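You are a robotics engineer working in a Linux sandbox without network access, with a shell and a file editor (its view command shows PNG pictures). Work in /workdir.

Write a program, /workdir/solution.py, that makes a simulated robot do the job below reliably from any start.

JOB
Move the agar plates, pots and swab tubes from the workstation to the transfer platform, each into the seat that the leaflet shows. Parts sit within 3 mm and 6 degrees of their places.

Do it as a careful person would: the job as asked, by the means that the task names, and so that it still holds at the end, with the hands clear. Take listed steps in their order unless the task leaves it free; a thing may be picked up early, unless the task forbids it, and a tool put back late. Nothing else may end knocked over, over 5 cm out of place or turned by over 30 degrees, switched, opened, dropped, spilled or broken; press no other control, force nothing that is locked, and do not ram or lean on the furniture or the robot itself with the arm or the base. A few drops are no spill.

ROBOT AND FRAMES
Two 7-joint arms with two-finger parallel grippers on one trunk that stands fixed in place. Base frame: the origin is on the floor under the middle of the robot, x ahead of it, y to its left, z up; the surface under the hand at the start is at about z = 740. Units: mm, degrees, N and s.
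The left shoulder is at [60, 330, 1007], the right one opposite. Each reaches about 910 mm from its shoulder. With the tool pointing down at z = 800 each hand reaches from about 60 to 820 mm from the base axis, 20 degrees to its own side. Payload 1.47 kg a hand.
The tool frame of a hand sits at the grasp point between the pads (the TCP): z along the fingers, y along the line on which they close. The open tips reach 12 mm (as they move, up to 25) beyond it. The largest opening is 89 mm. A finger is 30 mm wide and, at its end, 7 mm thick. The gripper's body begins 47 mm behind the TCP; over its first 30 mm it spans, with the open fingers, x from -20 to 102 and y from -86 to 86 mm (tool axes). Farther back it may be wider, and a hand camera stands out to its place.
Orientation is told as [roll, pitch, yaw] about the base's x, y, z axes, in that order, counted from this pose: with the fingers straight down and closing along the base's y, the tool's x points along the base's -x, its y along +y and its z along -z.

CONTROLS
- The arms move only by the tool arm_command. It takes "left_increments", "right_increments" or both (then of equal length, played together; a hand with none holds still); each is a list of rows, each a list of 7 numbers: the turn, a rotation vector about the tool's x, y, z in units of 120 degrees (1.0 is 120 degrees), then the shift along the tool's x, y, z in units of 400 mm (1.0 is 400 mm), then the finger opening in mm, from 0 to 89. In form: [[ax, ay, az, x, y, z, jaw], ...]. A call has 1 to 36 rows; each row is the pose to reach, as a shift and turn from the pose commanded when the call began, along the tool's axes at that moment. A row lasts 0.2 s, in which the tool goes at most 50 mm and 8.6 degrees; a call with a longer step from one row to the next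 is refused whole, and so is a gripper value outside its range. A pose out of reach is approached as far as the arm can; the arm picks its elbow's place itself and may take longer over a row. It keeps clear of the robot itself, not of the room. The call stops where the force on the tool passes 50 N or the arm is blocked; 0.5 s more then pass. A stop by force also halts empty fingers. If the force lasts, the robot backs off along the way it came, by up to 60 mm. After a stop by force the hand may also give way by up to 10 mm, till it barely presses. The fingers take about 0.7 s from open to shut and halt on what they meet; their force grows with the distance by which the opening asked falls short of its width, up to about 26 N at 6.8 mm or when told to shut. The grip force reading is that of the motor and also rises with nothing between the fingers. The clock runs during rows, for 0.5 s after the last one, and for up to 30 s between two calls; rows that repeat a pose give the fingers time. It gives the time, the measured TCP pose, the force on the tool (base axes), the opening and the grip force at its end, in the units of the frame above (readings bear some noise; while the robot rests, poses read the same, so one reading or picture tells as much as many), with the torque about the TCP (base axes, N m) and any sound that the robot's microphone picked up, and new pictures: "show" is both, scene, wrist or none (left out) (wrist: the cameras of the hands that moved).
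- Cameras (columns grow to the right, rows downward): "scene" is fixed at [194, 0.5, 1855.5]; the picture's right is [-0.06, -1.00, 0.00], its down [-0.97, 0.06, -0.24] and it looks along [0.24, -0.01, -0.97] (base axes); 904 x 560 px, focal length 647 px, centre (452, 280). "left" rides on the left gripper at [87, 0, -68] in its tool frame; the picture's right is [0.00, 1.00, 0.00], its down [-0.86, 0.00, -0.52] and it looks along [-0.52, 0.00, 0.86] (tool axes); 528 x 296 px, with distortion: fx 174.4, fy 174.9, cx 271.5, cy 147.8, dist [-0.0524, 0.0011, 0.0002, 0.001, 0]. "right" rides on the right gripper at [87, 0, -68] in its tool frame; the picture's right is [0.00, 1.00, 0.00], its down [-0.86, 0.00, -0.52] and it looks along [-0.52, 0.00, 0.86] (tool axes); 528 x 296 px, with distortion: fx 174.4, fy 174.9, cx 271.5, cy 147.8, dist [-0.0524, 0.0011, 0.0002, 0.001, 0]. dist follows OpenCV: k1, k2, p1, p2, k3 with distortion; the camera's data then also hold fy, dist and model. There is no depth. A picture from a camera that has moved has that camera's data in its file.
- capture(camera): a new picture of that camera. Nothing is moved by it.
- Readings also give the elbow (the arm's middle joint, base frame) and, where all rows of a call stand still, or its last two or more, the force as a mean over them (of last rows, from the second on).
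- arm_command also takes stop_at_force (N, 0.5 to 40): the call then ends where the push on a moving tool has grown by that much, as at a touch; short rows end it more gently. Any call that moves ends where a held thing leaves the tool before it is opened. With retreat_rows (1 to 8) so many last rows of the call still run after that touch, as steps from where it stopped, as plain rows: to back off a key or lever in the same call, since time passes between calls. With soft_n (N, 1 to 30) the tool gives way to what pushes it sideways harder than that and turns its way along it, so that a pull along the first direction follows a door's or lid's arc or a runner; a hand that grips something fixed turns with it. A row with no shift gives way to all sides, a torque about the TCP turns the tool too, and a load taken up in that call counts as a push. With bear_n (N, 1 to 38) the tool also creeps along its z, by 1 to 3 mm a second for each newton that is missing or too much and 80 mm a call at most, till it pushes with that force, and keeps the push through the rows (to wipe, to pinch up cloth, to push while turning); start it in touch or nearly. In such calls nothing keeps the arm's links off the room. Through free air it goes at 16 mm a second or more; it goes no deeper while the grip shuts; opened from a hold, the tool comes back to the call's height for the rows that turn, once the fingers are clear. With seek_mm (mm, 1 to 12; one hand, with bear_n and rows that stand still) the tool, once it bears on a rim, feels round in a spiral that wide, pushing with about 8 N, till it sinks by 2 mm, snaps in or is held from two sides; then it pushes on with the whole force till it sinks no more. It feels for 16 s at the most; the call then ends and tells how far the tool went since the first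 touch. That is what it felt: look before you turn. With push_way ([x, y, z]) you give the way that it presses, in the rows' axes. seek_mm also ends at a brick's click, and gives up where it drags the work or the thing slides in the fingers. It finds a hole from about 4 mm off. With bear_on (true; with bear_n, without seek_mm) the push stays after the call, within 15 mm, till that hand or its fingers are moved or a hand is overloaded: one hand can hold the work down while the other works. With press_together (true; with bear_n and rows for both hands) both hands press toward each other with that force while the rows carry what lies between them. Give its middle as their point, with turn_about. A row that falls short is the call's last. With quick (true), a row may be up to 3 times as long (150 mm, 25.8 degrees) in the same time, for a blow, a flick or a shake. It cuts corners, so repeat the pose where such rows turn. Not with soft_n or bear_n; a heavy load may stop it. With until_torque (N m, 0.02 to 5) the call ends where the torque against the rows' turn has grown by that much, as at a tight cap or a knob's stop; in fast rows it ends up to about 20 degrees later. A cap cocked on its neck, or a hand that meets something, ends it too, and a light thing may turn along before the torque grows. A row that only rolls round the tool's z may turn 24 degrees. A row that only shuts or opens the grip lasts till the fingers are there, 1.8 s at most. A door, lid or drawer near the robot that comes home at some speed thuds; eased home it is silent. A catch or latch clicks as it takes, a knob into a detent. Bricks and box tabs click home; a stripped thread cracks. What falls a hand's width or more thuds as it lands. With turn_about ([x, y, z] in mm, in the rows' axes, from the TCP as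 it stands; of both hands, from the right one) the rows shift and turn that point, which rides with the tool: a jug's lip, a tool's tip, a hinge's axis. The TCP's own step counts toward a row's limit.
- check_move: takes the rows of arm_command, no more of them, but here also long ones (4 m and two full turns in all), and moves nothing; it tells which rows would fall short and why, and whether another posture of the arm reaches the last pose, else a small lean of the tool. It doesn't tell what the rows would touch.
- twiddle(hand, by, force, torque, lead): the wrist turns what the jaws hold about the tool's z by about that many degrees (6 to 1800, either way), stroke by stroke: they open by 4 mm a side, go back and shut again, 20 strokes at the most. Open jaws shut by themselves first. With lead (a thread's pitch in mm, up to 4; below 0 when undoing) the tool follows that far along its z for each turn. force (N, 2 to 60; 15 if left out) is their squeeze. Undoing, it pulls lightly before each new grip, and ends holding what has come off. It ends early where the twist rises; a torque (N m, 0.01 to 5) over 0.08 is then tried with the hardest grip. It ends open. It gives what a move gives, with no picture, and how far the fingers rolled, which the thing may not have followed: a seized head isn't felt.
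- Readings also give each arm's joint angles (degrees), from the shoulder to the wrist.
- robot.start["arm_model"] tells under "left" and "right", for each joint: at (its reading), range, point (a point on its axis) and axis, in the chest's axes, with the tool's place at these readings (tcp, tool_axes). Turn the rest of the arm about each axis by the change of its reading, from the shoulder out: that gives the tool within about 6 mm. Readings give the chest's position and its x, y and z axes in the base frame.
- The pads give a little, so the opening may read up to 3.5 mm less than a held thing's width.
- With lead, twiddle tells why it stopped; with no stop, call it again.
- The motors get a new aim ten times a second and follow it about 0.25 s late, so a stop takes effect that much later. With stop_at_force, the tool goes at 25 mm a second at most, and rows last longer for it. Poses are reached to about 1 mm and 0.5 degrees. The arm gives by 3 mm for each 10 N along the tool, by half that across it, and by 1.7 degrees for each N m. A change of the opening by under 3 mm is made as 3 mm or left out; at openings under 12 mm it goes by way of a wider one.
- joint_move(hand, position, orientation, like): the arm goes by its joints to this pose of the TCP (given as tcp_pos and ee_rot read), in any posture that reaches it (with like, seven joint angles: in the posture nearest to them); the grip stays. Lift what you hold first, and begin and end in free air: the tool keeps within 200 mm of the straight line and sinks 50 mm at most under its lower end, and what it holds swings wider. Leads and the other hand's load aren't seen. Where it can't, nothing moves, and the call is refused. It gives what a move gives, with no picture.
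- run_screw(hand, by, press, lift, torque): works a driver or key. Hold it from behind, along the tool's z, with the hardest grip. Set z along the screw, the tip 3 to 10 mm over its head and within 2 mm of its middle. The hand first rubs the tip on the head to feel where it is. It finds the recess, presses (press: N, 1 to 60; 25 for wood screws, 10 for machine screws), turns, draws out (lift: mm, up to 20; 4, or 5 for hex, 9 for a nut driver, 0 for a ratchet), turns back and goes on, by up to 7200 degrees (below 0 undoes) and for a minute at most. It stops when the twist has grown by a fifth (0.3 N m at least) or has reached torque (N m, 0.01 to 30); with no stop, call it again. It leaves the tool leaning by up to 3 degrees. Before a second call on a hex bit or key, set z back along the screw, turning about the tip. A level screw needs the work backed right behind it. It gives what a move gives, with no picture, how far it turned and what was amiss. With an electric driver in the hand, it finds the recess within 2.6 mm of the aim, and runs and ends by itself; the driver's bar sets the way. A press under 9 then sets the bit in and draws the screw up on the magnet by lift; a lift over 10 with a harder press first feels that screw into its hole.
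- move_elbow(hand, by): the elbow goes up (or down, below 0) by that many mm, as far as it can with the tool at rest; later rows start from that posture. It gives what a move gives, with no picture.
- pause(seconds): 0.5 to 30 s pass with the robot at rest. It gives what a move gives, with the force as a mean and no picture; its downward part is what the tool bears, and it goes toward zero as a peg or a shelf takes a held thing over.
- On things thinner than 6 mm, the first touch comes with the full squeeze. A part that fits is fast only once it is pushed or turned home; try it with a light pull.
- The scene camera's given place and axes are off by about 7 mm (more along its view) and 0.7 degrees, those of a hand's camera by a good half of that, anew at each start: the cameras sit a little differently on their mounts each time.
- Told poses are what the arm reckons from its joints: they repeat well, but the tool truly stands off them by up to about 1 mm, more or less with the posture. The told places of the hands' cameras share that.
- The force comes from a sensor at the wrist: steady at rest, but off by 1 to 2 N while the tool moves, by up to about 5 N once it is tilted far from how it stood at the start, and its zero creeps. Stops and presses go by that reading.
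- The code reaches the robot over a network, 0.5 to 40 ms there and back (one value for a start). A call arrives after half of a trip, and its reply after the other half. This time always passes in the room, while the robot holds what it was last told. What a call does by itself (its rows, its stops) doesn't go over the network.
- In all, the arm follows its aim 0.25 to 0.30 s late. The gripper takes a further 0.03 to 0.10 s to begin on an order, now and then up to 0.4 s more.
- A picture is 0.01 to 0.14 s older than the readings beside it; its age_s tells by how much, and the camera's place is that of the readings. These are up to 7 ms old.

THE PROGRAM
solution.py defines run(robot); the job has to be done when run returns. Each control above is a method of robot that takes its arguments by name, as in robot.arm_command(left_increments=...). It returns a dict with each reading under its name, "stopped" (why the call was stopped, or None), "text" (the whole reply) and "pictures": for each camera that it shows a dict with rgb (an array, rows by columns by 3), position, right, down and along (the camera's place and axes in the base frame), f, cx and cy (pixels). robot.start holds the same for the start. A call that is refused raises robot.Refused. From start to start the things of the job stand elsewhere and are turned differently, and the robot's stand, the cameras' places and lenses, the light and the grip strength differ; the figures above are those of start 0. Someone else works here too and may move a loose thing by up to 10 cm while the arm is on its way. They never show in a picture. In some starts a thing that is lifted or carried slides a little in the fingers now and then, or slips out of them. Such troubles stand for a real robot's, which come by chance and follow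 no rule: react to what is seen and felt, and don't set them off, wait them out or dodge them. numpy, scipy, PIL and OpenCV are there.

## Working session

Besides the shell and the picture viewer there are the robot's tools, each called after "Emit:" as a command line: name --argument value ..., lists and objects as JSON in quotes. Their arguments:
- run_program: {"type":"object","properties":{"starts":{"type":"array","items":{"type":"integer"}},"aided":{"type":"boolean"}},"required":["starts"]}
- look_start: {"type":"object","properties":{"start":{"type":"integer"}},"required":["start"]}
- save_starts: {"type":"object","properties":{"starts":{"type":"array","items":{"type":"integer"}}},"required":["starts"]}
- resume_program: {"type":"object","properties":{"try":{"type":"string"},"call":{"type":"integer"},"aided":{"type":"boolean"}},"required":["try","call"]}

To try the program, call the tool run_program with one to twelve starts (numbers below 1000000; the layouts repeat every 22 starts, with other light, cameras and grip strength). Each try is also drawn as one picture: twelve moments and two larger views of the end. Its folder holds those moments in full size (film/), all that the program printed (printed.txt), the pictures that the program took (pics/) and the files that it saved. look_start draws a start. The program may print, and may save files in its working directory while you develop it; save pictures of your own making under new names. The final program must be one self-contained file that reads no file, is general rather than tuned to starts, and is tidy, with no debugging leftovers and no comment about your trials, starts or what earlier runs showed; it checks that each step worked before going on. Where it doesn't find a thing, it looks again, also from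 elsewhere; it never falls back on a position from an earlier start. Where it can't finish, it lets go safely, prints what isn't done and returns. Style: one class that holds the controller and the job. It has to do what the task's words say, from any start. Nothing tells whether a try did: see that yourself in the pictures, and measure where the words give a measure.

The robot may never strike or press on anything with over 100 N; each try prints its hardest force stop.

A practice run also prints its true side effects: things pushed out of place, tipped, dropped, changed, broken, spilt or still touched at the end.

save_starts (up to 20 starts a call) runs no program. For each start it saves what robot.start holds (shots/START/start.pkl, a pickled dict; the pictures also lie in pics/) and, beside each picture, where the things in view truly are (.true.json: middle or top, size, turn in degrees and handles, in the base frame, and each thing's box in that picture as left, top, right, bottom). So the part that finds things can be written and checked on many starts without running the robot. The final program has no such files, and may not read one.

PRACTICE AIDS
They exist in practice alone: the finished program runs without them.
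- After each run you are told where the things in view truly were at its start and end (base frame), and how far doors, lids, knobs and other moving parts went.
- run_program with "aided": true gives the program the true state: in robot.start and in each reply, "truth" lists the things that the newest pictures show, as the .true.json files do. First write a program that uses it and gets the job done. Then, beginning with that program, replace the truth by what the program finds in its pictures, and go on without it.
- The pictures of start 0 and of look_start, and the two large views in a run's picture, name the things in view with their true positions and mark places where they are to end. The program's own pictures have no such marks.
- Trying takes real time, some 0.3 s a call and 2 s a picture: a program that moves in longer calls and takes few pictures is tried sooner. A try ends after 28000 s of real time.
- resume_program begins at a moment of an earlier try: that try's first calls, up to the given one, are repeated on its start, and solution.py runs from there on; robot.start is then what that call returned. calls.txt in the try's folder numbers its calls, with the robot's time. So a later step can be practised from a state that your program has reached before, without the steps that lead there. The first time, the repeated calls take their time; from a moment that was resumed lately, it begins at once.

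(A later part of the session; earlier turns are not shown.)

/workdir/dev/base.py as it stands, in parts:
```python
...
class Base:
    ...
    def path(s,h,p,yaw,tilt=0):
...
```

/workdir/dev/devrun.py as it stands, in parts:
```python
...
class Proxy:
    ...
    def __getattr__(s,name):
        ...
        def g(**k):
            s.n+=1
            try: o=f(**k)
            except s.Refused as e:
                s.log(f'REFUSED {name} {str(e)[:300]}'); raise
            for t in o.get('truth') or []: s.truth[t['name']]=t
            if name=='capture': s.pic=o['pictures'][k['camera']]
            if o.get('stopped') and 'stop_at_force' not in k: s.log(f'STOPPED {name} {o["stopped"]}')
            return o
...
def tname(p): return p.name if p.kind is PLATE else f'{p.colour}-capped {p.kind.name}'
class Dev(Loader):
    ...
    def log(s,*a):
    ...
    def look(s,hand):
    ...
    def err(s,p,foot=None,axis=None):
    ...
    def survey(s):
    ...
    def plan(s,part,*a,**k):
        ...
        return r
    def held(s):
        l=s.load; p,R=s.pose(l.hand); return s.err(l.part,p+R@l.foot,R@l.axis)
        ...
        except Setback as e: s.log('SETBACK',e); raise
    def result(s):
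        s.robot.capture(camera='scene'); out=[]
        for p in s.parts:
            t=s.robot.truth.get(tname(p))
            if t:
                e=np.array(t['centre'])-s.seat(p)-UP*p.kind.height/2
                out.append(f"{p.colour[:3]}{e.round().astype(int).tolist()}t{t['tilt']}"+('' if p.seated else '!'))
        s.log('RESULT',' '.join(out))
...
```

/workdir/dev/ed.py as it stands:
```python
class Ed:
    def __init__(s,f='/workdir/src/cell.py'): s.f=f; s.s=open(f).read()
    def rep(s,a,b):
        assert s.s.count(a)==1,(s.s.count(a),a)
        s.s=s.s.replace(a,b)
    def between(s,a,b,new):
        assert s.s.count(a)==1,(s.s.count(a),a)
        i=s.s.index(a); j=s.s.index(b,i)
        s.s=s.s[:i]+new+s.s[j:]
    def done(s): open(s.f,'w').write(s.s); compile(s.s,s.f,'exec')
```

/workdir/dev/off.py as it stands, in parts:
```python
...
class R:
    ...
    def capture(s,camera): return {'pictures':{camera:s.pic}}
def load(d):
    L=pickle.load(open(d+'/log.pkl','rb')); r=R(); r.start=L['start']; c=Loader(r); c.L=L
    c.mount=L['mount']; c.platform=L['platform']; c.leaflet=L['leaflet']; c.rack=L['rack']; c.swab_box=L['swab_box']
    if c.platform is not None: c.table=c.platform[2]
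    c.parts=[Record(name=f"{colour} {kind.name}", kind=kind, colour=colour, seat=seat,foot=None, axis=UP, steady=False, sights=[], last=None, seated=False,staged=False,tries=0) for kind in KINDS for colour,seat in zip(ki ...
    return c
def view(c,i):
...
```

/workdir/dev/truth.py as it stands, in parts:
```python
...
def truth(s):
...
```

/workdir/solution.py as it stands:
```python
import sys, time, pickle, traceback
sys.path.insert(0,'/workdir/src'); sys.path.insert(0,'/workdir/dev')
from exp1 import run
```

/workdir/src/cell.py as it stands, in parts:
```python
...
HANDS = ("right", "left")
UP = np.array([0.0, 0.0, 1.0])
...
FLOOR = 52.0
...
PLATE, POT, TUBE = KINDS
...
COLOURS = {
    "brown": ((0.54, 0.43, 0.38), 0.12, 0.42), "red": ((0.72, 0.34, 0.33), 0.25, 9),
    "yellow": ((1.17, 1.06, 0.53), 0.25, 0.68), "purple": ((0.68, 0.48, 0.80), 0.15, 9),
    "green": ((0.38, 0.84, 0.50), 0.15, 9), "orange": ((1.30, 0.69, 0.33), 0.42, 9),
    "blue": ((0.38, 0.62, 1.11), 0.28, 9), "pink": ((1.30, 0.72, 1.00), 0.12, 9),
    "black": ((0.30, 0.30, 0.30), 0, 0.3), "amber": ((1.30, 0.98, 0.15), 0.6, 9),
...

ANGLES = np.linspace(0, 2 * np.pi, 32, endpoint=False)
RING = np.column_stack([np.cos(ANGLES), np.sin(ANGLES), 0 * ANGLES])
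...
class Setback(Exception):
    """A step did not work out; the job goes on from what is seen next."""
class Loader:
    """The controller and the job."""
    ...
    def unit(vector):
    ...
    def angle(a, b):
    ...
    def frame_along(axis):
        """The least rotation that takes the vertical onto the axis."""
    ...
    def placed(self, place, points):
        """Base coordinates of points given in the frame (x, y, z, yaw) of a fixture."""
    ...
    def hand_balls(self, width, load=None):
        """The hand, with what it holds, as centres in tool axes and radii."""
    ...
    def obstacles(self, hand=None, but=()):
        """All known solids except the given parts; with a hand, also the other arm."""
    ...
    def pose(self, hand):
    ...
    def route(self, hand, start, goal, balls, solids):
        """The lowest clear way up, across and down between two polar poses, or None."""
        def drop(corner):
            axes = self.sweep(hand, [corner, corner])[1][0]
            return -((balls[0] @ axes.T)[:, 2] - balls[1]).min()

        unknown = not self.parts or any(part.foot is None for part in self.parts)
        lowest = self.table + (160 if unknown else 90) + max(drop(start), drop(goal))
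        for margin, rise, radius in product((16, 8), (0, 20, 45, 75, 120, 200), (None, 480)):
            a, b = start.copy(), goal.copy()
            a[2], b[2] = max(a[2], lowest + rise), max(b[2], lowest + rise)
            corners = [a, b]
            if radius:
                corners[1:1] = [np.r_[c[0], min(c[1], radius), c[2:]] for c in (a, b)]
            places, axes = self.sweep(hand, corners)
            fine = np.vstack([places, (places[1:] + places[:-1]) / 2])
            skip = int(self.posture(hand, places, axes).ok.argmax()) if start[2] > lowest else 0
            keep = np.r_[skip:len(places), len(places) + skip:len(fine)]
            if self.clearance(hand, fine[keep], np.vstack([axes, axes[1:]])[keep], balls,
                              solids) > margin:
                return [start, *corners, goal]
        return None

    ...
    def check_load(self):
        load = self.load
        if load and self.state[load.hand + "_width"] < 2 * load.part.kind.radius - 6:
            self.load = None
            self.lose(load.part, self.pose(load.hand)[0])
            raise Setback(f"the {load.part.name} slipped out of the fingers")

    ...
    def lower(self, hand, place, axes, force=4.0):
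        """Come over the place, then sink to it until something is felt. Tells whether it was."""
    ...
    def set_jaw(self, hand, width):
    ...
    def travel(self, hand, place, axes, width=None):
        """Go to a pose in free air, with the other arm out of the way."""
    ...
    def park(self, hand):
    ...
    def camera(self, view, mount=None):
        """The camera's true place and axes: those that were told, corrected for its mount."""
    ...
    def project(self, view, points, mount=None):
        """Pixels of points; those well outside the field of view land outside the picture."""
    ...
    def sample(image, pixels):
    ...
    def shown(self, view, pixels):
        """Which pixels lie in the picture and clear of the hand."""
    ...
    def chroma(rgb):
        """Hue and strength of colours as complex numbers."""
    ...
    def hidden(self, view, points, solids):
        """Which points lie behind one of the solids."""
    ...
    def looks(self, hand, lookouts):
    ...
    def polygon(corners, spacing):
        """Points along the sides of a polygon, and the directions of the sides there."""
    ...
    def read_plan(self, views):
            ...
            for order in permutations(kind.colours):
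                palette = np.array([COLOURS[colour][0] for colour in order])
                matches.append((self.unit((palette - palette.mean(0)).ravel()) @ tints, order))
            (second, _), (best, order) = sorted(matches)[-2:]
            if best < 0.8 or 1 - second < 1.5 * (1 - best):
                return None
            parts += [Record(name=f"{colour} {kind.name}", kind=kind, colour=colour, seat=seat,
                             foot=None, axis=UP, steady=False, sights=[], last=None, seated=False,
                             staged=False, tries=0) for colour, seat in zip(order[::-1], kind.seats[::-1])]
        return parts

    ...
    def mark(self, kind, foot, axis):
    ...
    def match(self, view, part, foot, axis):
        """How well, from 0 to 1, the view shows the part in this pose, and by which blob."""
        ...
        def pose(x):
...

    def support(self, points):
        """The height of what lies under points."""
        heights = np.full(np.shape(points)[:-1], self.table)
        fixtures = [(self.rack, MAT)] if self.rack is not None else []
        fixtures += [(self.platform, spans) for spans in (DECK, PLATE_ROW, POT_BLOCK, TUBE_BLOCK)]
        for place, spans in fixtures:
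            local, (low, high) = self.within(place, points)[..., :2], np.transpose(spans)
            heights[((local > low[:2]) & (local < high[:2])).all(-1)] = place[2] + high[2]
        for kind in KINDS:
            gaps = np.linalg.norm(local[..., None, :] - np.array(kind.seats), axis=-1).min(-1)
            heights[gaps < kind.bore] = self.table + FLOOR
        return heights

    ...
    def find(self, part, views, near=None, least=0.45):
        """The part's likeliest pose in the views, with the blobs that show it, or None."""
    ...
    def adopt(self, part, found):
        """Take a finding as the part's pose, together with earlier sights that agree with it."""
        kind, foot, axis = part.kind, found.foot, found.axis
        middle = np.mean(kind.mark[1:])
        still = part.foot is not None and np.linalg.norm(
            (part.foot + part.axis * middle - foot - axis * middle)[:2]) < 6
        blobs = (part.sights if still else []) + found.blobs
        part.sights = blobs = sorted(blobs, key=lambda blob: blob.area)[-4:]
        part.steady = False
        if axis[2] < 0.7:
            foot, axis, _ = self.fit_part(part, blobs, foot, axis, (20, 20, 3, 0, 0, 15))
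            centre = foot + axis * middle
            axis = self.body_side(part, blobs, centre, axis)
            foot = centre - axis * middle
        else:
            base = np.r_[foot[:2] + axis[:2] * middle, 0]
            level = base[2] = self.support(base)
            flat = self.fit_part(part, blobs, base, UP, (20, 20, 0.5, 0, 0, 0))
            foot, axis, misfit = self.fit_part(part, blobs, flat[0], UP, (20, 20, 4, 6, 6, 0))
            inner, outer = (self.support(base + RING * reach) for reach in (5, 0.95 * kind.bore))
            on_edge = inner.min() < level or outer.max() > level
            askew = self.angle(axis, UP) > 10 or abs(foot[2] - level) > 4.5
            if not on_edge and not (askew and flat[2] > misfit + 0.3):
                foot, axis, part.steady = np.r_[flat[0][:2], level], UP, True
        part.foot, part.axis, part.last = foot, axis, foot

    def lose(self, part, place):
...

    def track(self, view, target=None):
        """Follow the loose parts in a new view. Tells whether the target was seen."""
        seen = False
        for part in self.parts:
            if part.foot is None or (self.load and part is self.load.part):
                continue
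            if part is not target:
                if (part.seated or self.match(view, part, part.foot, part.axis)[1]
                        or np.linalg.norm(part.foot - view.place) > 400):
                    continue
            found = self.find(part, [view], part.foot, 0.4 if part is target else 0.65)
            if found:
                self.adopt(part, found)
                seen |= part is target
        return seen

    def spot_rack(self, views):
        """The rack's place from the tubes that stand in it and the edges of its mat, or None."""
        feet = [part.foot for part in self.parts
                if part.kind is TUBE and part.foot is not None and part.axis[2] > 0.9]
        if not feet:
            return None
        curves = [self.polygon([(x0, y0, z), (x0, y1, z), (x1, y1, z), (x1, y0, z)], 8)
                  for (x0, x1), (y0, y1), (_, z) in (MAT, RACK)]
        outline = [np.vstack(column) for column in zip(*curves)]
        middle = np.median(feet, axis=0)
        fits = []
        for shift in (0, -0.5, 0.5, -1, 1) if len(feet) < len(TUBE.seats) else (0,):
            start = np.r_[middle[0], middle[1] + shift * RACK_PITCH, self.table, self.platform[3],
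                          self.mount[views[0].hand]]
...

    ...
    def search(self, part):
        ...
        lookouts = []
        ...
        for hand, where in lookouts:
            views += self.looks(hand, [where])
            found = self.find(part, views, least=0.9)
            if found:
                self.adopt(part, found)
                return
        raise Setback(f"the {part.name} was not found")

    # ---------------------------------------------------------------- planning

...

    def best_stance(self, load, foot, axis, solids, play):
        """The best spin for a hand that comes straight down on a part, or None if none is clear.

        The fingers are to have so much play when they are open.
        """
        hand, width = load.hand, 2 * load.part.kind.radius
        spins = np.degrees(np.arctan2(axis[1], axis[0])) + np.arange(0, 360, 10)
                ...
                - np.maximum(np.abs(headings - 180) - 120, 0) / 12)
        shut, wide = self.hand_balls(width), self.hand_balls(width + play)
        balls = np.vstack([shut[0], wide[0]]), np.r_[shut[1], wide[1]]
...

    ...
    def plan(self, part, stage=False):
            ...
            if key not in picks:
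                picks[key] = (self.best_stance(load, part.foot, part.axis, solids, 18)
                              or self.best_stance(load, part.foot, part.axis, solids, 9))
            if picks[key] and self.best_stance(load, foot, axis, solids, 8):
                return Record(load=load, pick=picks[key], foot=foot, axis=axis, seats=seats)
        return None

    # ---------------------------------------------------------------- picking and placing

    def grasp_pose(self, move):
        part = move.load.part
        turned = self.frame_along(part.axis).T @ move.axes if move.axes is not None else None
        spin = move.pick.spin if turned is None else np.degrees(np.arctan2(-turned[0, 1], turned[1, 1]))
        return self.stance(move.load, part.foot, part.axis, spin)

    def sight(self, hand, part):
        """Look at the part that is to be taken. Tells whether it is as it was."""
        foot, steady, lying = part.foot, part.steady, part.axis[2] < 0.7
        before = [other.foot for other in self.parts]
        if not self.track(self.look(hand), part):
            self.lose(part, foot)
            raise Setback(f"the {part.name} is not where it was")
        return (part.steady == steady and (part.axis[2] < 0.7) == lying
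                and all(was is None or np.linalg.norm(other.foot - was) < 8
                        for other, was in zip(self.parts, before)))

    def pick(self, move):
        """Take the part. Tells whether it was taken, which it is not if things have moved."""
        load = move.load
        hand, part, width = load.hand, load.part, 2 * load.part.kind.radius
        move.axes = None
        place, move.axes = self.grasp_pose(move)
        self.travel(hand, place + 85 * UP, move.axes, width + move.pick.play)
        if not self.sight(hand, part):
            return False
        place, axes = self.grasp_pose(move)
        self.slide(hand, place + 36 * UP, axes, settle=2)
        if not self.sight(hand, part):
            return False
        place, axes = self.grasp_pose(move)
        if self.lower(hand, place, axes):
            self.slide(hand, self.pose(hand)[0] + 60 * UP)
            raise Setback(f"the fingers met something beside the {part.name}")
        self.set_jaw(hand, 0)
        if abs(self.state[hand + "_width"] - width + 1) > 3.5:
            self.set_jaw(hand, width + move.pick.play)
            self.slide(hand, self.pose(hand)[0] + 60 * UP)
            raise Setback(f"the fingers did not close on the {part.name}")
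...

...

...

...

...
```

```bash
cd /workdir && python - <<'E'
import sys; sys.path.insert(0,'dev')
from ed import Ed
e=Ed()
e.rep('''    def support(self, points):''','''    def confirm(self, view, part, foot):
        """Where by its outline the part stands upright within a few mm of this foot, or None."""
        points = self.mark(part.kind, foot, UP)
        hull = cv2.convexHull(self.project(view, points).astype(np.float32), returnPoints=False)
        corners = points[hull.ravel()]
        rim, tangents = self.polygon(corners, part.kind.radius / 5)
        pixels = self.project(view, rim)
        normals = self.unit(self.project(view, rim + tangents) - pixels)[:, ::-1] * [1, -1]
        usable = (self.shown(view, pixels + 3 * normals)
                  & ~self.hidden(view, rim, self.obstacles(but=[part.name])))
        if usable.mean() < 0.6:
            return None
        if part.colour == "black":
            strength = -0.3 * view.image.max(2)
        else:
            tint = self.chroma(COLOURS[part.colour][0])
            strength = (self.chroma(view.image) * abs(tint) / tint).real.astype(np.float32)
        shifts = np.array(list(product(np.arange(-5, 5.1, 0.5), np.arange(-5, 5.1, 0.5), [0])))
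        moved = self.project(view, rim[usable] + shifts[:, None])
        steps = (self.sample(strength, moved - 1.3 * normals[usable])
                 - self.sample(strength, moved + 1.3 * normals[usable]))
        best = (np.sign(steps) * np.sqrt(np.abs(steps))).mean(1).argmax()
        self.dbg = shifts[best], (steps[best] > 0.008).mean(), np.median(steps[best]), usable.mean()
        if (steps[best] > 0.008).mean() < 0.8 or np.abs(shifts[best]).max() > 4.6:
            return None
        return foot + shifts[best]

    def support(self, points):''')
e.done()
E
cat > /tmp/t3.py <<'E'
import sys; sys.path.insert(0,'/workdir/dev')
from off import *
import collections
S=collections.defaultdict(list); N=collections.defaultdict(list)
for d in sys.argv[1:]:
  c=load('/workdir/runs/'+d)
  for i in range(8,len(c.L['shots'])):
    v=view(c,i); ld=c.L['shots'][i]['load']
    for p in c.parts:
        t=v.truth.get(tname(p)); p.foot=None if not t else np.array(t['centre'])-UP*p.kind.height/2
    for p in c.parts:
        if p.foot is None or (ld and ld[0]==p.name): continue
        t=v.truth[tname(p)]
        seat=c.seat(p); ins=np.linalg.norm(seat-p.foot)<4
        if not ld and t['tilt']<2 and np.linalg.norm(v.camera[0]-p.foot)<260:
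            c.dbg=None; r=c.confirm(v,p,p.foot)
            if c.dbg: S[p.name,ins].append((i,*c.dbg[0][:2],*c.dbg[1:]))
        if not ins and np.linalg.norm(v.camera[0]-seat)<260:
            c.dbg=None; r=c.confirm(v,p,seat)
            if c.dbg: N[p.name].append((i,*c.dbg[0][:2],*c.dbg[1:],r is not None))
for k in sorted(S):
    a=np.array(S[k]); print(k,len(a),'mean',a[:,1:3].mean(0).round(1),'max',np.hypot(a[:,1],a[:,2]).max().round(1),'agree',np.percentile(a[:,3],[0,20,50]).round(2),'step',np.percentile(a[:,4],[0,50]).round(3),'bad',a[(a[:,3]<0.8)|(np.hypot(a[:,1],a[:,2])>2.2),0].astype(int))
for k in N:
    a=np.array(N[k]); print('NEG',k,len(a),'agree max',a[:,3].max().round(2),'step',a[:,4].max().round(3),'false',a[a[:,-1]>0,0].astype(int))
E
python /tmp/t3.py 011_start0 010_start0
```

```text
('black swab tube', np.False_) 10 mean [-0.1 -1. ] max 2.1 agree [0.97 0.98 1.  ] step [0.11  0.125] bad []
('black swab tube', np.True_) 11 mean [-0.2 -0.7] max 2.1 agree [0.95 1.   1.  ] step [0.14  0.165] bad []
('blue pot', np.False_) 19 mean [0.  0.4] max 1.6 agree [1. 1. 1.] step [0.18  0.266] bad []
('blue pot', np.True_) 16 mean [-0.6  0. ] max 1.8 agree [1. 1. 1.] step [0.232 0.29 ] bad []
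('brown agar plate', np.False_) 6 mean [-0.3 -0.3] max 1.1 agree [0.97 1.   1.  ] step [0.058 0.067] bad []
('brown agar plate', np.True_) 7 mean [-0.3 -0.1] max 1.4 agree [0.94 1.   1.  ] step [0.053 0.066] bad []
('green pot', np.False_) 2 mean [-0.8 -1.2] max 1.8 agree [1. 1. 1.] step [0.154 0.162] bad []
('green pot', np.True_) 2 mean [-0.2 -1.2] max 1.5 agree [1. 1. 1.] step [0.15  0.168] bad []
('green swab tube', np.False_) 5 mean [-0.2 -1.4] max 3.2 agree [1. 1. 1.] step [0.112 0.13 ] bad [40 43]
('green swab tube', np.True_) 24 mean [-0.7 -0.6] max 2.5 agree [1. 1. 1.] step [0.082 0.155] bad [119]
('orange pot', np.False_) 4 mean [-0.5 -0.5] max 0.7 agree [1. 1. 1.] step [0.36  0.417] bad []
('orange pot', np.True_) 10 mean [ 0.  -0.6] max 1.6 agree [1. 1. 1.] step [0.345 0.43 ] bad []
('pink swab tube', np.False_) 3 mean [-0.7 -0.3] max 1.8 agree [1. 1. 1.] step [0.174 0.182] bad []
('pink swab tube', np.True_) 4 mean [-0.9 -0.8] max 1.8 agree [1. 1. 1.] step [0.056 0.057] bad []
('purple agar plate', np.False_) 14 mean [-0.3 -0. ] max 1.8 agree [0.97 1.   1.  ] step [0.095 0.114] bad []
('purple agar plate', np.True_) 2 mean [-0.5 -0.5] max 1.1 agree [1. 1. 1.] step [0.097 0.103] bad []
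('red agar plate', np.False_) 5 mean [-0.5 -0.9] max 1.1 agree [1. 1. 1.] step [0.19  0.237] bad []
('red agar plate', np.True_) 11 mean [-0.2 -0.5] max 1.0 agree [1. 1. 1.] step [0.165 0.206] bad []
('yellow agar plate', np.False_) 2 mean [-0.2 -0.5] max 0.7 agree [1. 1. 1.] step [0.235 0.256] bad []
('yellow agar plate', np.True_) 2 mean [-0.2  0. ] max 0.5 agree [1. 1. 1.] step [0.233 0.279] bad []
NEG yellow agar plate 22 agree max 0.48 step 0.007 false []
NEG red agar plate 15 agree max 0.47 step 0.007 false []
NEG brown agar plate 27 agree max 0.56 step 0.009 false []
NEG blue pot 10 agree max 0.42 step 0.004 false []
NEG orange pot 16 agree max 0.52 step 0.009 false []
NEG black swab tube 29 agree max 0.71 step 0.068 false []
NEG green swab tube 1 agree max 0.35 step 0.002 false []
NEG pink swab tube 33 agree max 0.89 step 0.041 false []
NEG green pot 18 agree max 0.32 step 0.003 false []
NEG purple agar plate 11 agree max 0.76 step 0.01 false []
```

```bash
cd /workdir && python - <<'E'
import sys; sys.path.insert(0,'dev')
from ed import Ed
e=Ed()
e.between('    def confirm(self','    def support(self','''    def silhouette(self, view, part, foot, axis):
        """The points on the outline of a part's mark that the view can show, and their normals.

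        Gives None if too much of the outline is hidden.
        """
        points = self.mark(part.kind, foot, axis)
        hull = cv2.convexHull(self.project(view, points).astype(np.float32), returnPoints=False)
        if len(hull) < 8:
            return None
        rim, tangents = self.polygon(points[hull.ravel()], part.kind.radius / 5)
        pixels = self.project(view, rim)
        normals = self.unit(self.project(view, rim + tangents) - pixels)[:, ::-1] * [1, -1]
        usable = (self.shown(view, pixels + 3 * normals)
                  & ~self.hidden(view, rim, self.obstacles(but=[part.name])))
        return (rim[usable], normals[usable]) if usable.mean() > 0.6 else None

    def confirm(self, view, part, foot, axis=UP):
        """The part's exact foot if its outline is seen within a few mm of this pose, else None."""
        silhouette = self.silhouette(view, part, foot, axis)
        if silhouette is None:
            return None
        rim, normals = silhouette
        if part.colour == "black":
            strength = 0.3 * (0.55 - view.image.max(2))
        else:
            tint = self.chroma(COLOURS[part.colour][0])
            strength = (self.chroma(view.image) * abs(tint) / tint).real.astype(np.float32)
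        grid = np.arange(-5, 5.1, 0.5)
        shifts = np.array(list(product(grid, grid, [0])))
        pixels = self.project(view, rim + shifts[:, None])
        inside, outside = (self.sample(strength, pixels + side * normals) for side in (-1.3, 1.3))
        steps = inside - outside
        scores = (np.sign(steps) * np.sqrt(np.abs(steps))).mean(1)
        best = scores.argmax()
        core = self.sample(strength, (pixels[best] + pixels[best].mean(0)) / 2)
        if ((steps[best] > 0.008).mean() < 0.85 or np.median(core) < 0.025
                or np.abs(shifts[best]).max() == grid[-1]):
            return None
        return foot + np.average(shifts, axis=0, weights=np.maximum(scores - 0.97 * scores[best], 0))

''')
e.rep('''            if not on_edge and not (askew and flat[2] > misfit + 0.3):''','''            if kind is TUBE or not (on_edge or (askew and flat[2] > misfit + 0.3)):''')
e.between('    def track(self','    def spot_rack','''    def sits(self, view, part):
        """Whether the view shows the part in its seat; if so, it counts as seated."""
        seat = self.seat(part)
        foot = self.confirm(view, part, seat)
        if foot is None or np.linalg.norm(foot - seat) > (2.8 if part.kind is PLATE else 4):
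            return False
        part.foot, part.axis, part.steady, part.seated, part.last = seat, UP, True, True, seat
        return True

    def follow(self, view, part):
        """Measure a part anew near where it was. Tells whether it was seen."""
        foot = self.confirm(view, part, part.foot, part.axis)
        if foot is None or not part.steady:
            found = self.find(part, [view], part.foot, 0.4)
            if found and (foot is None or np.linalg.norm(found.foot - foot) < 25):
                self.adopt(part, found)
                foot = self.confirm(view, part, part.foot) if part.steady else None
            elif foot is None:
                return False
        if foot is not None:
            part.foot = part.last = foot
        return True

    def follow_others(self, view, target):
        """Notice loose parts near the camera that have been moved. Tells whether any was."""
        moved = False
        for part in self.parts:
            if (part is target or part.foot is None or part.seated
                    or np.linalg.norm(part.foot - view.place) > 350
                    or self.match(view, part, part.foot, part.axis)[1]
                    or self.confirm(view, part, part.foot, part.axis) is not None):
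                continue
            found = self.find(part, [view], part.foot, 0.65)
            if (found and self.confirm(view, part, found.foot, found.axis) is not None
                    and (part.colour != "black" or self.silhouette(view, part, part.foot, part.axis))):
                self.adopt(part, found)
                moved = True
        return moved

''')
e.between('''            views += self.looks(hand, [where])
            found''','''        raise Setback(f"the {part.name} was not found")''','''            views += self.looks(hand, [where])
            if views and self.sits(views[-1], part):
                return
            found = self.find(part, views, least=0.9)
            if found:
                self.adopt(part, found)
                return
''')
e.rep('''    def best_stance(self, load, foot, axis, solids, play):
        """The best spin for a hand that comes straight down on a part, or None if none is clear.

        The fingers are to have so much play when they are open.
        """
''','''    def best_stance(self, load, foot, axis, solids, plays, shunned=()):
        """The best spin and finger play for a hand that comes straight down, or None."""
        for play in plays:
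            best = self.best_spin(load, foot, axis, solids, play, shunned)
            if best:
                return best
        return None

    def best_spin(self, load, foot, axis, solids, play, shunned):
''')
e.rep('''        shut, wide = self.hand_balls(width)''','''        for spin in shunned:
            ease -= 4 * (np.abs((spins - spin + 180) % 360 - 180) < 35)
        shut, wide = self.hand_balls(width)''')
e.rep('''                picks[key] = (self.best_stance(load, part.foot, part.axis, solids, 18)
                              or self.best_stance(load, part.foot, part.axis, solids, 9))
            if picks[key] and self.best_stance(load, foot, axis, solids, 8):
''','''                picks[key] = self.best_stance(load, part.foot, part.axis, solids, (18, 9), part.shunned)
            if picks[key] and self.best_stance(load, foot, axis, solids, (8,)):
''')
e.rep("staged=False, tries=0)","staged=False, shunned=[])")
e.rep("for margin, rise, radius in product((16, 8),","for margin, rise, radius in product((20, 10),")
e.rep('''        if load and self.state[load.hand + "_width"] < 2 * load.part.kind.radius - 6:
''','''        if load and (self.state[load.hand + "_width"] < 2 * load.part.kind.radius - 6
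                     or "left the tool" in (self.state["stopped"] or "")):
''')
i=e.s.index('    # ---------------------------------------------------------------- picking and placing')
e.s=e.s[:i]+'''    # ---------------------------------------------------------------- picking and placing

    def sight(self, hand, part):
        """Look at the part that is to be taken. Tells whether the plan for it still holds."""
        foot, steady, axis = part.foot, part.steady, part.axis
        view = self.look(hand)
        if not self.follow(view, part):
            self.lose(part, foot)
            raise Setback(f"the {part.name} is not where it was")
        return (not self.follow_others(view, part) and part.steady == steady
                and np.linalg.norm(part.foot - foot) < 8 and self.angle(part.axis, axis) < 15)

    def grasp_pose(self, load, axes):
        """The pose for taking the part as it now lies, with the tool's axes nearest to these."""
        part = load.part
        closing = self.frame_along(part.axis).T @ axes[:, 1]
        return self.stance(load, part.foot, part.axis, np.degrees(np.arctan2(-closing[0], closing[1])))

    def pick(self, load, stance):
        """Take the part. Tells whether it was taken, which it is not if things have moved."""
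        hand, part, width = load.hand, load.part, 2 * load.part.kind.radius
        place, axes = self.stance(load, part.foot, part.axis, stance.spin)
        self.travel(hand, place + 85 * UP, axes, width + stance.play)
        for height in (36, 0):
            if not self.sight(hand, part):
                return False
            place, axes = self.grasp_pose(load, axes)
            if self.lower(hand, place + height * UP, axes):
                self.slide(hand, np.r_[self.pose(hand)[0][:2], place[2] + 85])
                raise Setback(f"the fingers met something beside the {part.name}")
        self.set_jaw(hand, 0)
        if abs(self.state[hand + "_width"] - width + 1) > 3.5:
            self.set_jaw(hand, width + stance.play)
            self.slide(hand, place + 85 * UP, step=15)
            raise Setback(f"the fingers did not close on the {part.name}")
        place, axes = self.pose(hand)
        contact = (part.foot + part.axis * part.kind.grip - place) @ axes * [1, 0, 1]
        load.foot = contact - load.axis * part.kind.grip
        self.load, part.seated = load, False
        self.slide(hand, place + 36 * UP, step=12)
        return True

    def insert(self, place, axes, depth):
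        """Lower the load to a pose in a bore of this depth. Tells whether it went in."""
        hand = self.load.hand
        press = dict(bear_n=5, push_way=(-UP @ axes).tolist())
        for spiral in (5, 8, 12):
            if not self.lower(hand, place - 6 * UP, axes):
                return False
            short = self.pose(hand)[0][2] - place[2]
            if short < 1.8 or not depth:
                return short < 15
            if short < depth - 4:
                self.slide(hand, self.pose(hand)[0], settle=8, **press)
                return True
            self.slide(hand, self.pose(hand)[0], seek_mm=spiral, **press)
            if self.pose(hand)[0][2] - place[2] < max(depth - 4, 12):
                return True
            self.slide(hand, self.pose(hand)[0] + 10 * UP, step=10)
        return False

    def put(self, foot, axis):
        """Carry the load to a pose, lower it there by feel and let go."""
        load = self.load
        hand, part = load.hand, load.part
        stance = self.best_stance(load, foot, axis, self.obstacles(), (14, 8))
        if stance is None:
            raise Setback(f"there is no room to set the {part.name} down")
        in_bore = axis[2] > 0.7 and (part.kind is TUBE or np.linalg.norm(foot - self.seat(part)) < 1)
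        depth = part.kind.depth if in_bore else 0
        place, axes = self.stance(load, foot, axis, stance.spin)
        self.travel(hand, place + (depth + 22) * UP, axes)
        if not self.insert(place, axes, depth):
            raise Setback(f"the {part.name} did not go down where it should")
        self.release(stance.play)
        part.foot, part.axis, part.steady = foot, axis, axis[2] > 0.99

    def release(self, play):
        load, self.load = self.load, None
        place = self.pose(load.hand)[0]
        self.lose(load.part, place)
        self.set_jaw(load.hand, 2 * load.part.kind.radius + play)
        self.slide(load.hand, place + 45 * UP, step=15, settle=1)

    def put_back(self):
        """Free the hand after a setback: the load goes back, or else down where the hand is."""
        load = self.load
        try:
            self.put(load.part.foot, load.part.axis)
        except Setback as setback:
            print(f"Setback: {setback}.")
        if self.load:
            place, axes = self.pose(load.hand)
            try:
                self.lower(load.hand, np.r_[place[:2], self.table], axes)
            except Setback:
                return
            self.release(12)

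    # ---------------------------------------------------------------- the job

    def plan_around(self, part):
        """A move that takes a neighbour out of the part's way, or None."""
        loose = [other for other in self.parts if other is not part and other.foot is not None
                 and not other.seated and np.linalg.norm(other.foot - part.foot) < 200]
        loose.sort(key=lambda other: np.linalg.norm(other.foot - part.foot))
        return next(filter(None, (self.plan(other, stage=True) for other in loose)), None)

    def advance(self, part):
        """Make one move that brings the part to its seat or nearer to it."""
        if part.foot is None:
            self.search(part)
            if part.seated:
                return
        move = self.plan(part) or self.plan_around(part)
        if move is None:
            self.lose(part, part.foot)
            raise Setback(f"no way to take the {part.name} was found")
        hand, part = move.load.hand, move.load.part
        try:
            if not self.pick(move.load, move.pick):
                return
        except Setback:
            part.shunned.append(move.pick.spin)
            raise
        self.put(move.foot, move.axis)
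        part.staged = not move.seats
        view = self.look(hand)
        if not (self.sits(view, part) if move.seats else self.follow(view, part)):
            self.lose(part, move.foot)

    def load_part(self, part):
        for _ in range(MOVES_PER_PART):
            if part.seated:
                return
            try:
                self.advance(part)
            except Setback as setback:
                print(f"Setback: {setback}.")
                if self.load:
                    self.put_back()

    def inspect(self):
        """Look over the platform; a seated part that is no longer seen in its seat is lost."""
        doubtful = [part for part in self.parts if part.seated]
        for x, y, lean, heading in ((20, 0, 0, 325), (40, -80, 0, 270), (40, 80, 0, 90),
                                    (20, 0, 15, 180), (40, -80, 0, 90)):
            if doubtful:
                target = self.placed(self.platform, (x, y, FLOOR))
                for view in self.looks(self.seater, [(target, 150, lean, heading)]):
                    doubtful = [part for part in doubtful if not self.sits(view, part)]
        for part in doubtful:
            self.lose(part, part.foot)

    def run(self):
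        try:
            self.survey()
            for _ in range(ROUNDS):
                for part in self.parts:
                    self.load_part(part)
                self.inspect()
                if all(part.seated for part in self.parts):
                    break
        except Setback as setback:
            print(f"Stopped: {setback}.")
        for hand in HANDS:
            try:
                self.park(hand)
            except Setback as setback:
                print(f"Not done: {setback}.")
        missing = [part.name for part in self.parts if not part.seated]
        if missing or not self.parts:
            print("Not done: not in their seats are " + (", ".join(missing) or "all parts") + ".")
        else:
            print("Done: all parts are in their seats.")


def run(robot):
    Loader(robot).run()
'''
e.rep('''ANGLES = np.linspace''','''MOVES_PER_PART = 12
ROUNDS = 3

ANGLES = np.linspace''')
e.done()
e=Ed('/workdir/dev/devrun.py')
e.between('    def held(s):','    def result(s):','''    def rel(s,tag):
        l=s.load
        if not s.robot.truth: return
        s.robot.capture(camera=l.hand); t=s.robot.truth[tname(l.part)]; p,R=s.pose(l.hand)
        d=(np.array(t['centre'])-p)@R-(l.foot+l.axis*l.part.kind.height/2)
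        s.log('  ',tag,'rel(tool)',d.round(1),'tilt',t['tilt'],'SLID' if np.linalg.norm(d)>2.5 or t['tilt']>2 else '')
    def insert(s,place,axes,depth):
        s.rel('over'); n=s.robot.n; r=super().insert(place,axes,depth)
        s.log('   insert',r,(s.pose(s.load.hand)[0]-place).round(1),'calls',s.robot.n-n); return r
    def slide(s,hand,place,*a,**k):
        if 'bear_n' in k: s.log('   SEEK' if 'seek_mm' in k else '   PRESS')
        return super().slide(hand,place,*a,**k)
    def sits(s,view,part):
        r=super().sits(view,part)
        if not r and sys._getframe(1).f_code.co_name=='advance': s.log('   NOT SITTING',view.n,part.name)
        return r
    def follow_others(s,view,target):
        old=[p.foot for p in s.parts]; r=super().follow_others(view,target)
        for p,o in zip(s.parts,old):
            if p.foot is not o: s.log('   OTHER MOVED',view.n,o.round(),s.err(p))
        return r
    def search(s,part):
        try: super().search(part)
        finally: s.log('  SEARCHED',len(s.shots)-1,s.err(part),s.robot.truth.get(tname(part),{}).get('centre'))
    def inspect(s):
        super().inspect(); s.log('inspect',[p.name for p in s.parts if not p.seated])
    def advance(s,part):
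        try: super().advance(part)
        except Setback as e: s.log('SETBACK',e); raise
''')
e.rep("if o.get('stopped') and 'stop_at_force' not in k:","if o.get('stopped') and 'stop_at_force' not in k and 'sank' not in o['stopped']:")
e.done()
E
sed -i 's/staged=False,tries=0/staged=False,shunned=[]/' dev/off.py
sed -i 's/from exp1 import run/from devrun import run/' solution.py
cat > dev/rep.sh <<'E'
#!/bin/bash
# usage: rep.sh NNN
for d in /workdir/runs/$1_*; do echo "== $(basename $d)"; grep -E "SETBACK|SLID|SEEK|PRESS|NOT SIT|OTHER|SEARCHED|STOPPED|REFUSED|FAIL|MISSING|RESULT|Error|File|None|False|inspect \['" $d/dev.txt | sed 's/ cpu[0-9]*//' | cut -c1-${2:-190} | head -${3:-30}; done
E
chmod +x dev/rep.sh
```

```text
(no output)
```

Emit:
run_program --starts '[1,2,4,6]' --aided true

```text
start 1: the program ran to its end; ended at 448 s after 243 calls; force stops 0; side effects: none; picture: runs/012_start1/film.png
truly, at the start (base frame, mm): brown agar plate middle [620.0, 232.0, 754.0], turned 111.0 degrees; red agar plate middle [548.0, -39.0, 753.0], turned -133.0 degrees; yellow agar plate middle [782.0, 203.0, 752.0], turned -84.0 degrees; purple agar plate middle [612.0, 101.0, 754.0], turned 167.0 degrees; green-capped pot middle [716.0, -187.0, 775.0], turned -29.0 degrees; orange-capped pot middle [755.0, 312.0, 775.0], turned 71.0 degrees; blue-capped pot middle [524.0, 59.0, 781.0], turned -104.0 degrees; pink-capped swab tube middle [729.0, 5.0, 788.0], turned -90.0 degrees; black-capped swab tube middle [729.0, 95.0, 788.0], turned -90.0 degrees; green-capped swab tube middle [729.0, 50.0, 788.0], turned -90.0 degrees
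truly, at the end (base frame, mm): brown agar plate middle [557.0, -119.0, 800.0], turned 92.0 degrees; red agar plate middle [557.0, -196.0, 800.0], turned 50.0 degrees; yellow agar plate middle [557.0, -274.0, 800.0], turned 161.0 degrees; purple agar plate middle [557.0, -353.0, 800.0], turned 17.0 degrees; green-capped pot middle [644.0, -108.0, 827.0], turned -100.0 degrees; orange-capped pot middle [644.0, -171.0, 827.0], turned 19.0 degrees; blue-capped pot middle [645.0, -234.0, 827.0], turned -134.0 degrees; pink-capped swab tube middle [644.0, -289.0, 834.0], turned -120.0 degrees; black-capped swab tube middle [644.0, -329.0, 834.0], turned -120.0 degrees; green-capped swab tube middle [645.0, -370.0, 834.0], turned -119.0 degrees
Done: all parts are in their seats.

start 2: the program ran to its end; ended at 528 s after 265 calls; force stops 0; side effects: none; picture: runs/012_start2/film.png
truly, at the start (base frame, mm): brown agar plate middle [565.0, 96.0, 754.0], turned -26.0 degrees; red agar plate middle [821.0, 243.0, 748.0], turned -118.0 degrees; yellow agar plate middle [566.0, 254.0, 754.0], turned 31.0 degrees; purple agar plate middle [687.0, 274.0, 754.0], turned -95.0 degrees; green-capped pot middle [440.0, 281.0, 759.0], turned 96.0 degrees; orange-capped pot middle [412.0, 89.0, 775.0], turned -18.0 degrees; blue-capped pot middle [564.0, 395.0, 775.0], turned -145.0 degrees; pink-capped swab tube middle [729.0, 105.0, 788.0], turned -90.0 degrees; black-capped swab tube middle [729.0, 195.0, 788.0], turned -90.0 degrees; green-capped swab tube middle [729.0, 150.0, 788.0], turned -90.0 degrees
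truly, at the end (base frame, mm): brown agar plate middle [556.0, -19.0, 800.0], turned -36.0 degrees; red agar plate middle [557.0, -97.0, 800.0], turned 12.0 degrees; yellow agar plate middle [556.0, -174.0, 800.0], turned 12.0 degrees; purple agar plate middle [557.0, -252.0, 800.0], turned 175.0 degrees; green-capped pot middle [440.0, 281.0, 759.0], turned 96.0 degrees; orange-capped pot middle [644.0, -73.0, 827.0], turned -38.0 degrees; blue-capped pot middle [644.0, -136.0, 827.0], turned -135.0 degrees; pink-capped swab tube middle [644.0, -190.0, 834.0], turned -108.0 degrees; black-capped swab tube middle [644.0, -229.0, 834.0], turned -119.0 degrees; green-capped swab tube middle [644.0, -269.0, 834.0], turned -100.0 degrees
Setback: the right hand did not get where it should.
Setback: the right hand did not get where it should.
Setback: the right hand did not get where it should.
Setback: the right hand did not get where it should.
Setback: the orange pot is not where it was.
Setback: the right hand finds no clear way.
Setback: the right hand finds no clear way.
Setback: the right hand finds no clear way.
Setback: the right hand finds no clear way.
Setback: the right hand finds no clear way.
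Setback: the right hand finds no clear way.
Setback: the right hand finds no clear way.
Setback: the right hand finds no clear way.
Setback: the right hand finds no clear way.
Setback: the right hand finds no clear way.
Setback: the right hand finds no clear way.
Setback: the right hand finds no clear way.
Setback: the right hand finds no clear way.
Setback: the right hand finds no clear way.
Setback: the right hand finds no clear way.
Setback: the right hand finds no clear way.
Setback: the right hand finds no clear way.
Setback: the right hand finds no clear way.
Setback: the right hand finds no clear way.
Setback: the right hand finds no clear way.
Setback: the right hand finds no clear way.
Setback: the right hand finds no clear way.
Setback: the right hand finds no clear way.
Setback: the right hand finds no clear way.
Setback: the right hand finds no clear way.
Setback: the right hand finds no clear way.
Setback: the right hand finds no clear way.
Setback: the right hand finds no clear way.
Setback: the right hand finds no clear way.
Setback: the right hand finds no clear way.
Setback: the right hand finds no clear way.
Setback: the right hand finds no clear way.
Setback: the right hand finds no clear way.
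Setback: the right hand finds no clear way.
Setback: the right hand finds no clear way.
Setback: the right hand finds no clear way.
Not done: not in their seats are green pot.

start 4: the program ran to its end; ended at 518 s after 258 calls; force stops 0; side effects: tp swab green is still touched; picture: runs/012_start4/film.png
truly, at the start (base frame, mm): brown agar plate middle [551.0, 331.0, 748.0], turned -13.0 degrees; red agar plate middle [846.0, 123.0, 748.0], turned 0.0 degrees; yellow agar plate middle [460.0, 255.0, 751.0], turned 64.0 degrees; purple agar plate middle [588.0, 153.0, 754.0], turned -32.0 degrees; green-capped pot middle [651.0, -45.0, 779.0], turned -14.0 degrees; orange-capped pot middle [534.0, -11.0, 781.0], turned 112.0 degrees; blue-capped pot middle [780.0, 301.0, 775.0], turned -59.0 degrees; pink-capped swab tube middle [729.0, 5.0, 788.0], turned -90.0 degrees; black-capped swab tube middle [729.0, 95.0, 788.0], turned -90.0 degrees; green-capped swab tube middle [729.0, 50.0, 788.0], turned -90.0 degrees
truly, at the end (base frame, mm): brown agar plate middle [557.0, -117.0, 800.0], turned 167.0 degrees; red agar plate middle [556.0, -196.0, 800.0], turned -80.0 degrees; yellow agar plate middle [557.0, -273.0, 800.0], turned 14.0 degrees; purple agar plate middle [557.0, -351.0, 800.0], turned -72.0 degrees; green-capped pot middle [724.0, -53.0, 759.0], turned -95.0 degrees; orange-capped pot middle [644.0, -171.0, 827.0], turned 92.0 degrees; blue-capped pot middle [644.0, -234.0, 827.0], turned 111.0 degrees; pink-capped swab tube middle [729.0, 5.0, 788.0], turned -90.0 degrees; black-capped swab tube middle [729.0, 95.0, 788.0], turned -90.0 degrees; green-capped swab tube middle [727.0, 49.0, 905.0], turned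 -90.0 degrees; leaflet middle [832.0, -275.0, 873.0], turned -79.0 degrees; box of swabs middle [919.0, 380.0, 780.0], turned -88.0 degrees
Setback: no way to take the green pot was found.
Setback: no way to take the green pot was found.
Setback: no way to take the green pot was found.
Setback: no way to take the green pot was found.
Setback: no way to take the green pot was found.
Setback: no way to take the green pot was found.
Setback: no way to take the green pot was found.
Setback: no way to take the green pot was found.
Setback: no way to take the green pot was found.
Setback: the green swab tube is not where it was.

start 6: the program ran to its end; ended at 562 s after 261 calls; force stops 0; side effects: none; picture: runs/012_start6/film.png
truly, at the start (base frame, mm): brown agar plate middle [684.0, -24.0, 754.0], turned -174.0 degrees; red agar plate middle [410.0, 12.0, 748.0], turned 86.0 degrees; yellow agar plate middle [603.0, 116.0, 748.0], turned 62.0 degrees; purple agar plate middle [750.0, 103.0, 748.0], turned 171.0 degrees; green-capped pot middle [923.0, -182.0, 775.0], turned -100.0 degrees; orange-capped pot middle [876.0, -85.0, 775.0], turned -24.0 degrees; blue-capped pot middle [641.0, -118.0, 781.0], turned 50.0 degrees; pink-capped swab tube middle [729.0, -195.0, 788.0], turned -90.0 degrees; black-capped swab tube middle [729.0, -105.0, 788.0], turned -90.0 degrees; green-capped swab tube middle [729.0, -150.0, 788.0], turned -90.0 degrees; leaflet middle [834.0, -484.0, 873.0], turned -85.0 degrees
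truly, at the end (base frame, mm): brown agar plate middle [557.0, -318.0, 800.0], turned 167.0 degrees; red agar plate middle [557.0, -396.0, 800.0], turned -66.0 degrees; yellow agar plate middle [558.0, -474.0, 800.0], turned -77.0 degrees; purple agar plate middle [557.0, -552.0, 804.0], turned 167.0 degrees; green-capped pot middle [923.0, -182.0, 775.0], turned -100.0 degrees; orange-capped pot middle [644.0, -372.0, 827.0], turned -163.0 degrees; blue-capped pot middle [643.0, -435.0, 827.0], turned 5.0 degrees; pink-capped swab tube middle [644.0, -489.0, 834.0], turned -120.0 degrees; black-capped swab tube middle [644.0, -529.0, 834.0], turned -120.0 degrees; green-capped swab tube middle [644.0, -569.0, 834.0], turned -130.0 degrees
Setback: the purple agar plate slipped out of the fingers.
Setback: the red agar plate slipped out of the fingers.
Setback: the right hand finds no clear way.
Setback: the right hand finds no clear way.
Setback: the right hand finds no clear way.
Setback: the right hand finds no clear way.
Setback: the right hand finds no clear way.
Setback: the right hand finds no clear way.
Setback: the right hand finds no clear way.
Setback: the right hand finds no clear way.
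Setback: the right hand finds no clear way.
Setback: the right hand finds no clear way.
Setback: the right hand finds no clear way.
Setback: the right hand finds no clear way.
Setback: the right hand finds no clear way.
Setback: the right hand finds no clear way.
Setback: the right hand finds no clear way.
Setback: the right hand finds no clear way.
Setback: the right hand finds no clear way.
Setback: the right hand finds no clear way.
Setback: the right hand finds no clear way.
Setback: the right hand finds no clear way.
Setback: the right hand finds no clear way.
Setback: the right hand finds no clear way.
Setback: the right hand finds no clear way.
Setback: the right hand finds no clear way.
Setback: the right hand finds no clear way.
Setback: the right hand finds no clear way.
Setback: the right hand finds no clear way.
Setback: the right hand finds no clear way.
Setback: the right hand finds no clear way.
Setback: the right hand finds no clear way.
Setback: the right hand finds no clear way.
Setback: the right hand finds no clear way.
Setback: the right hand finds no clear way.
Setback: the right hand finds no clear way.
Setback: the right hand finds no clear way.
Setback: the right hand finds no clear way.
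Not done: not in their seats are green pot.
```

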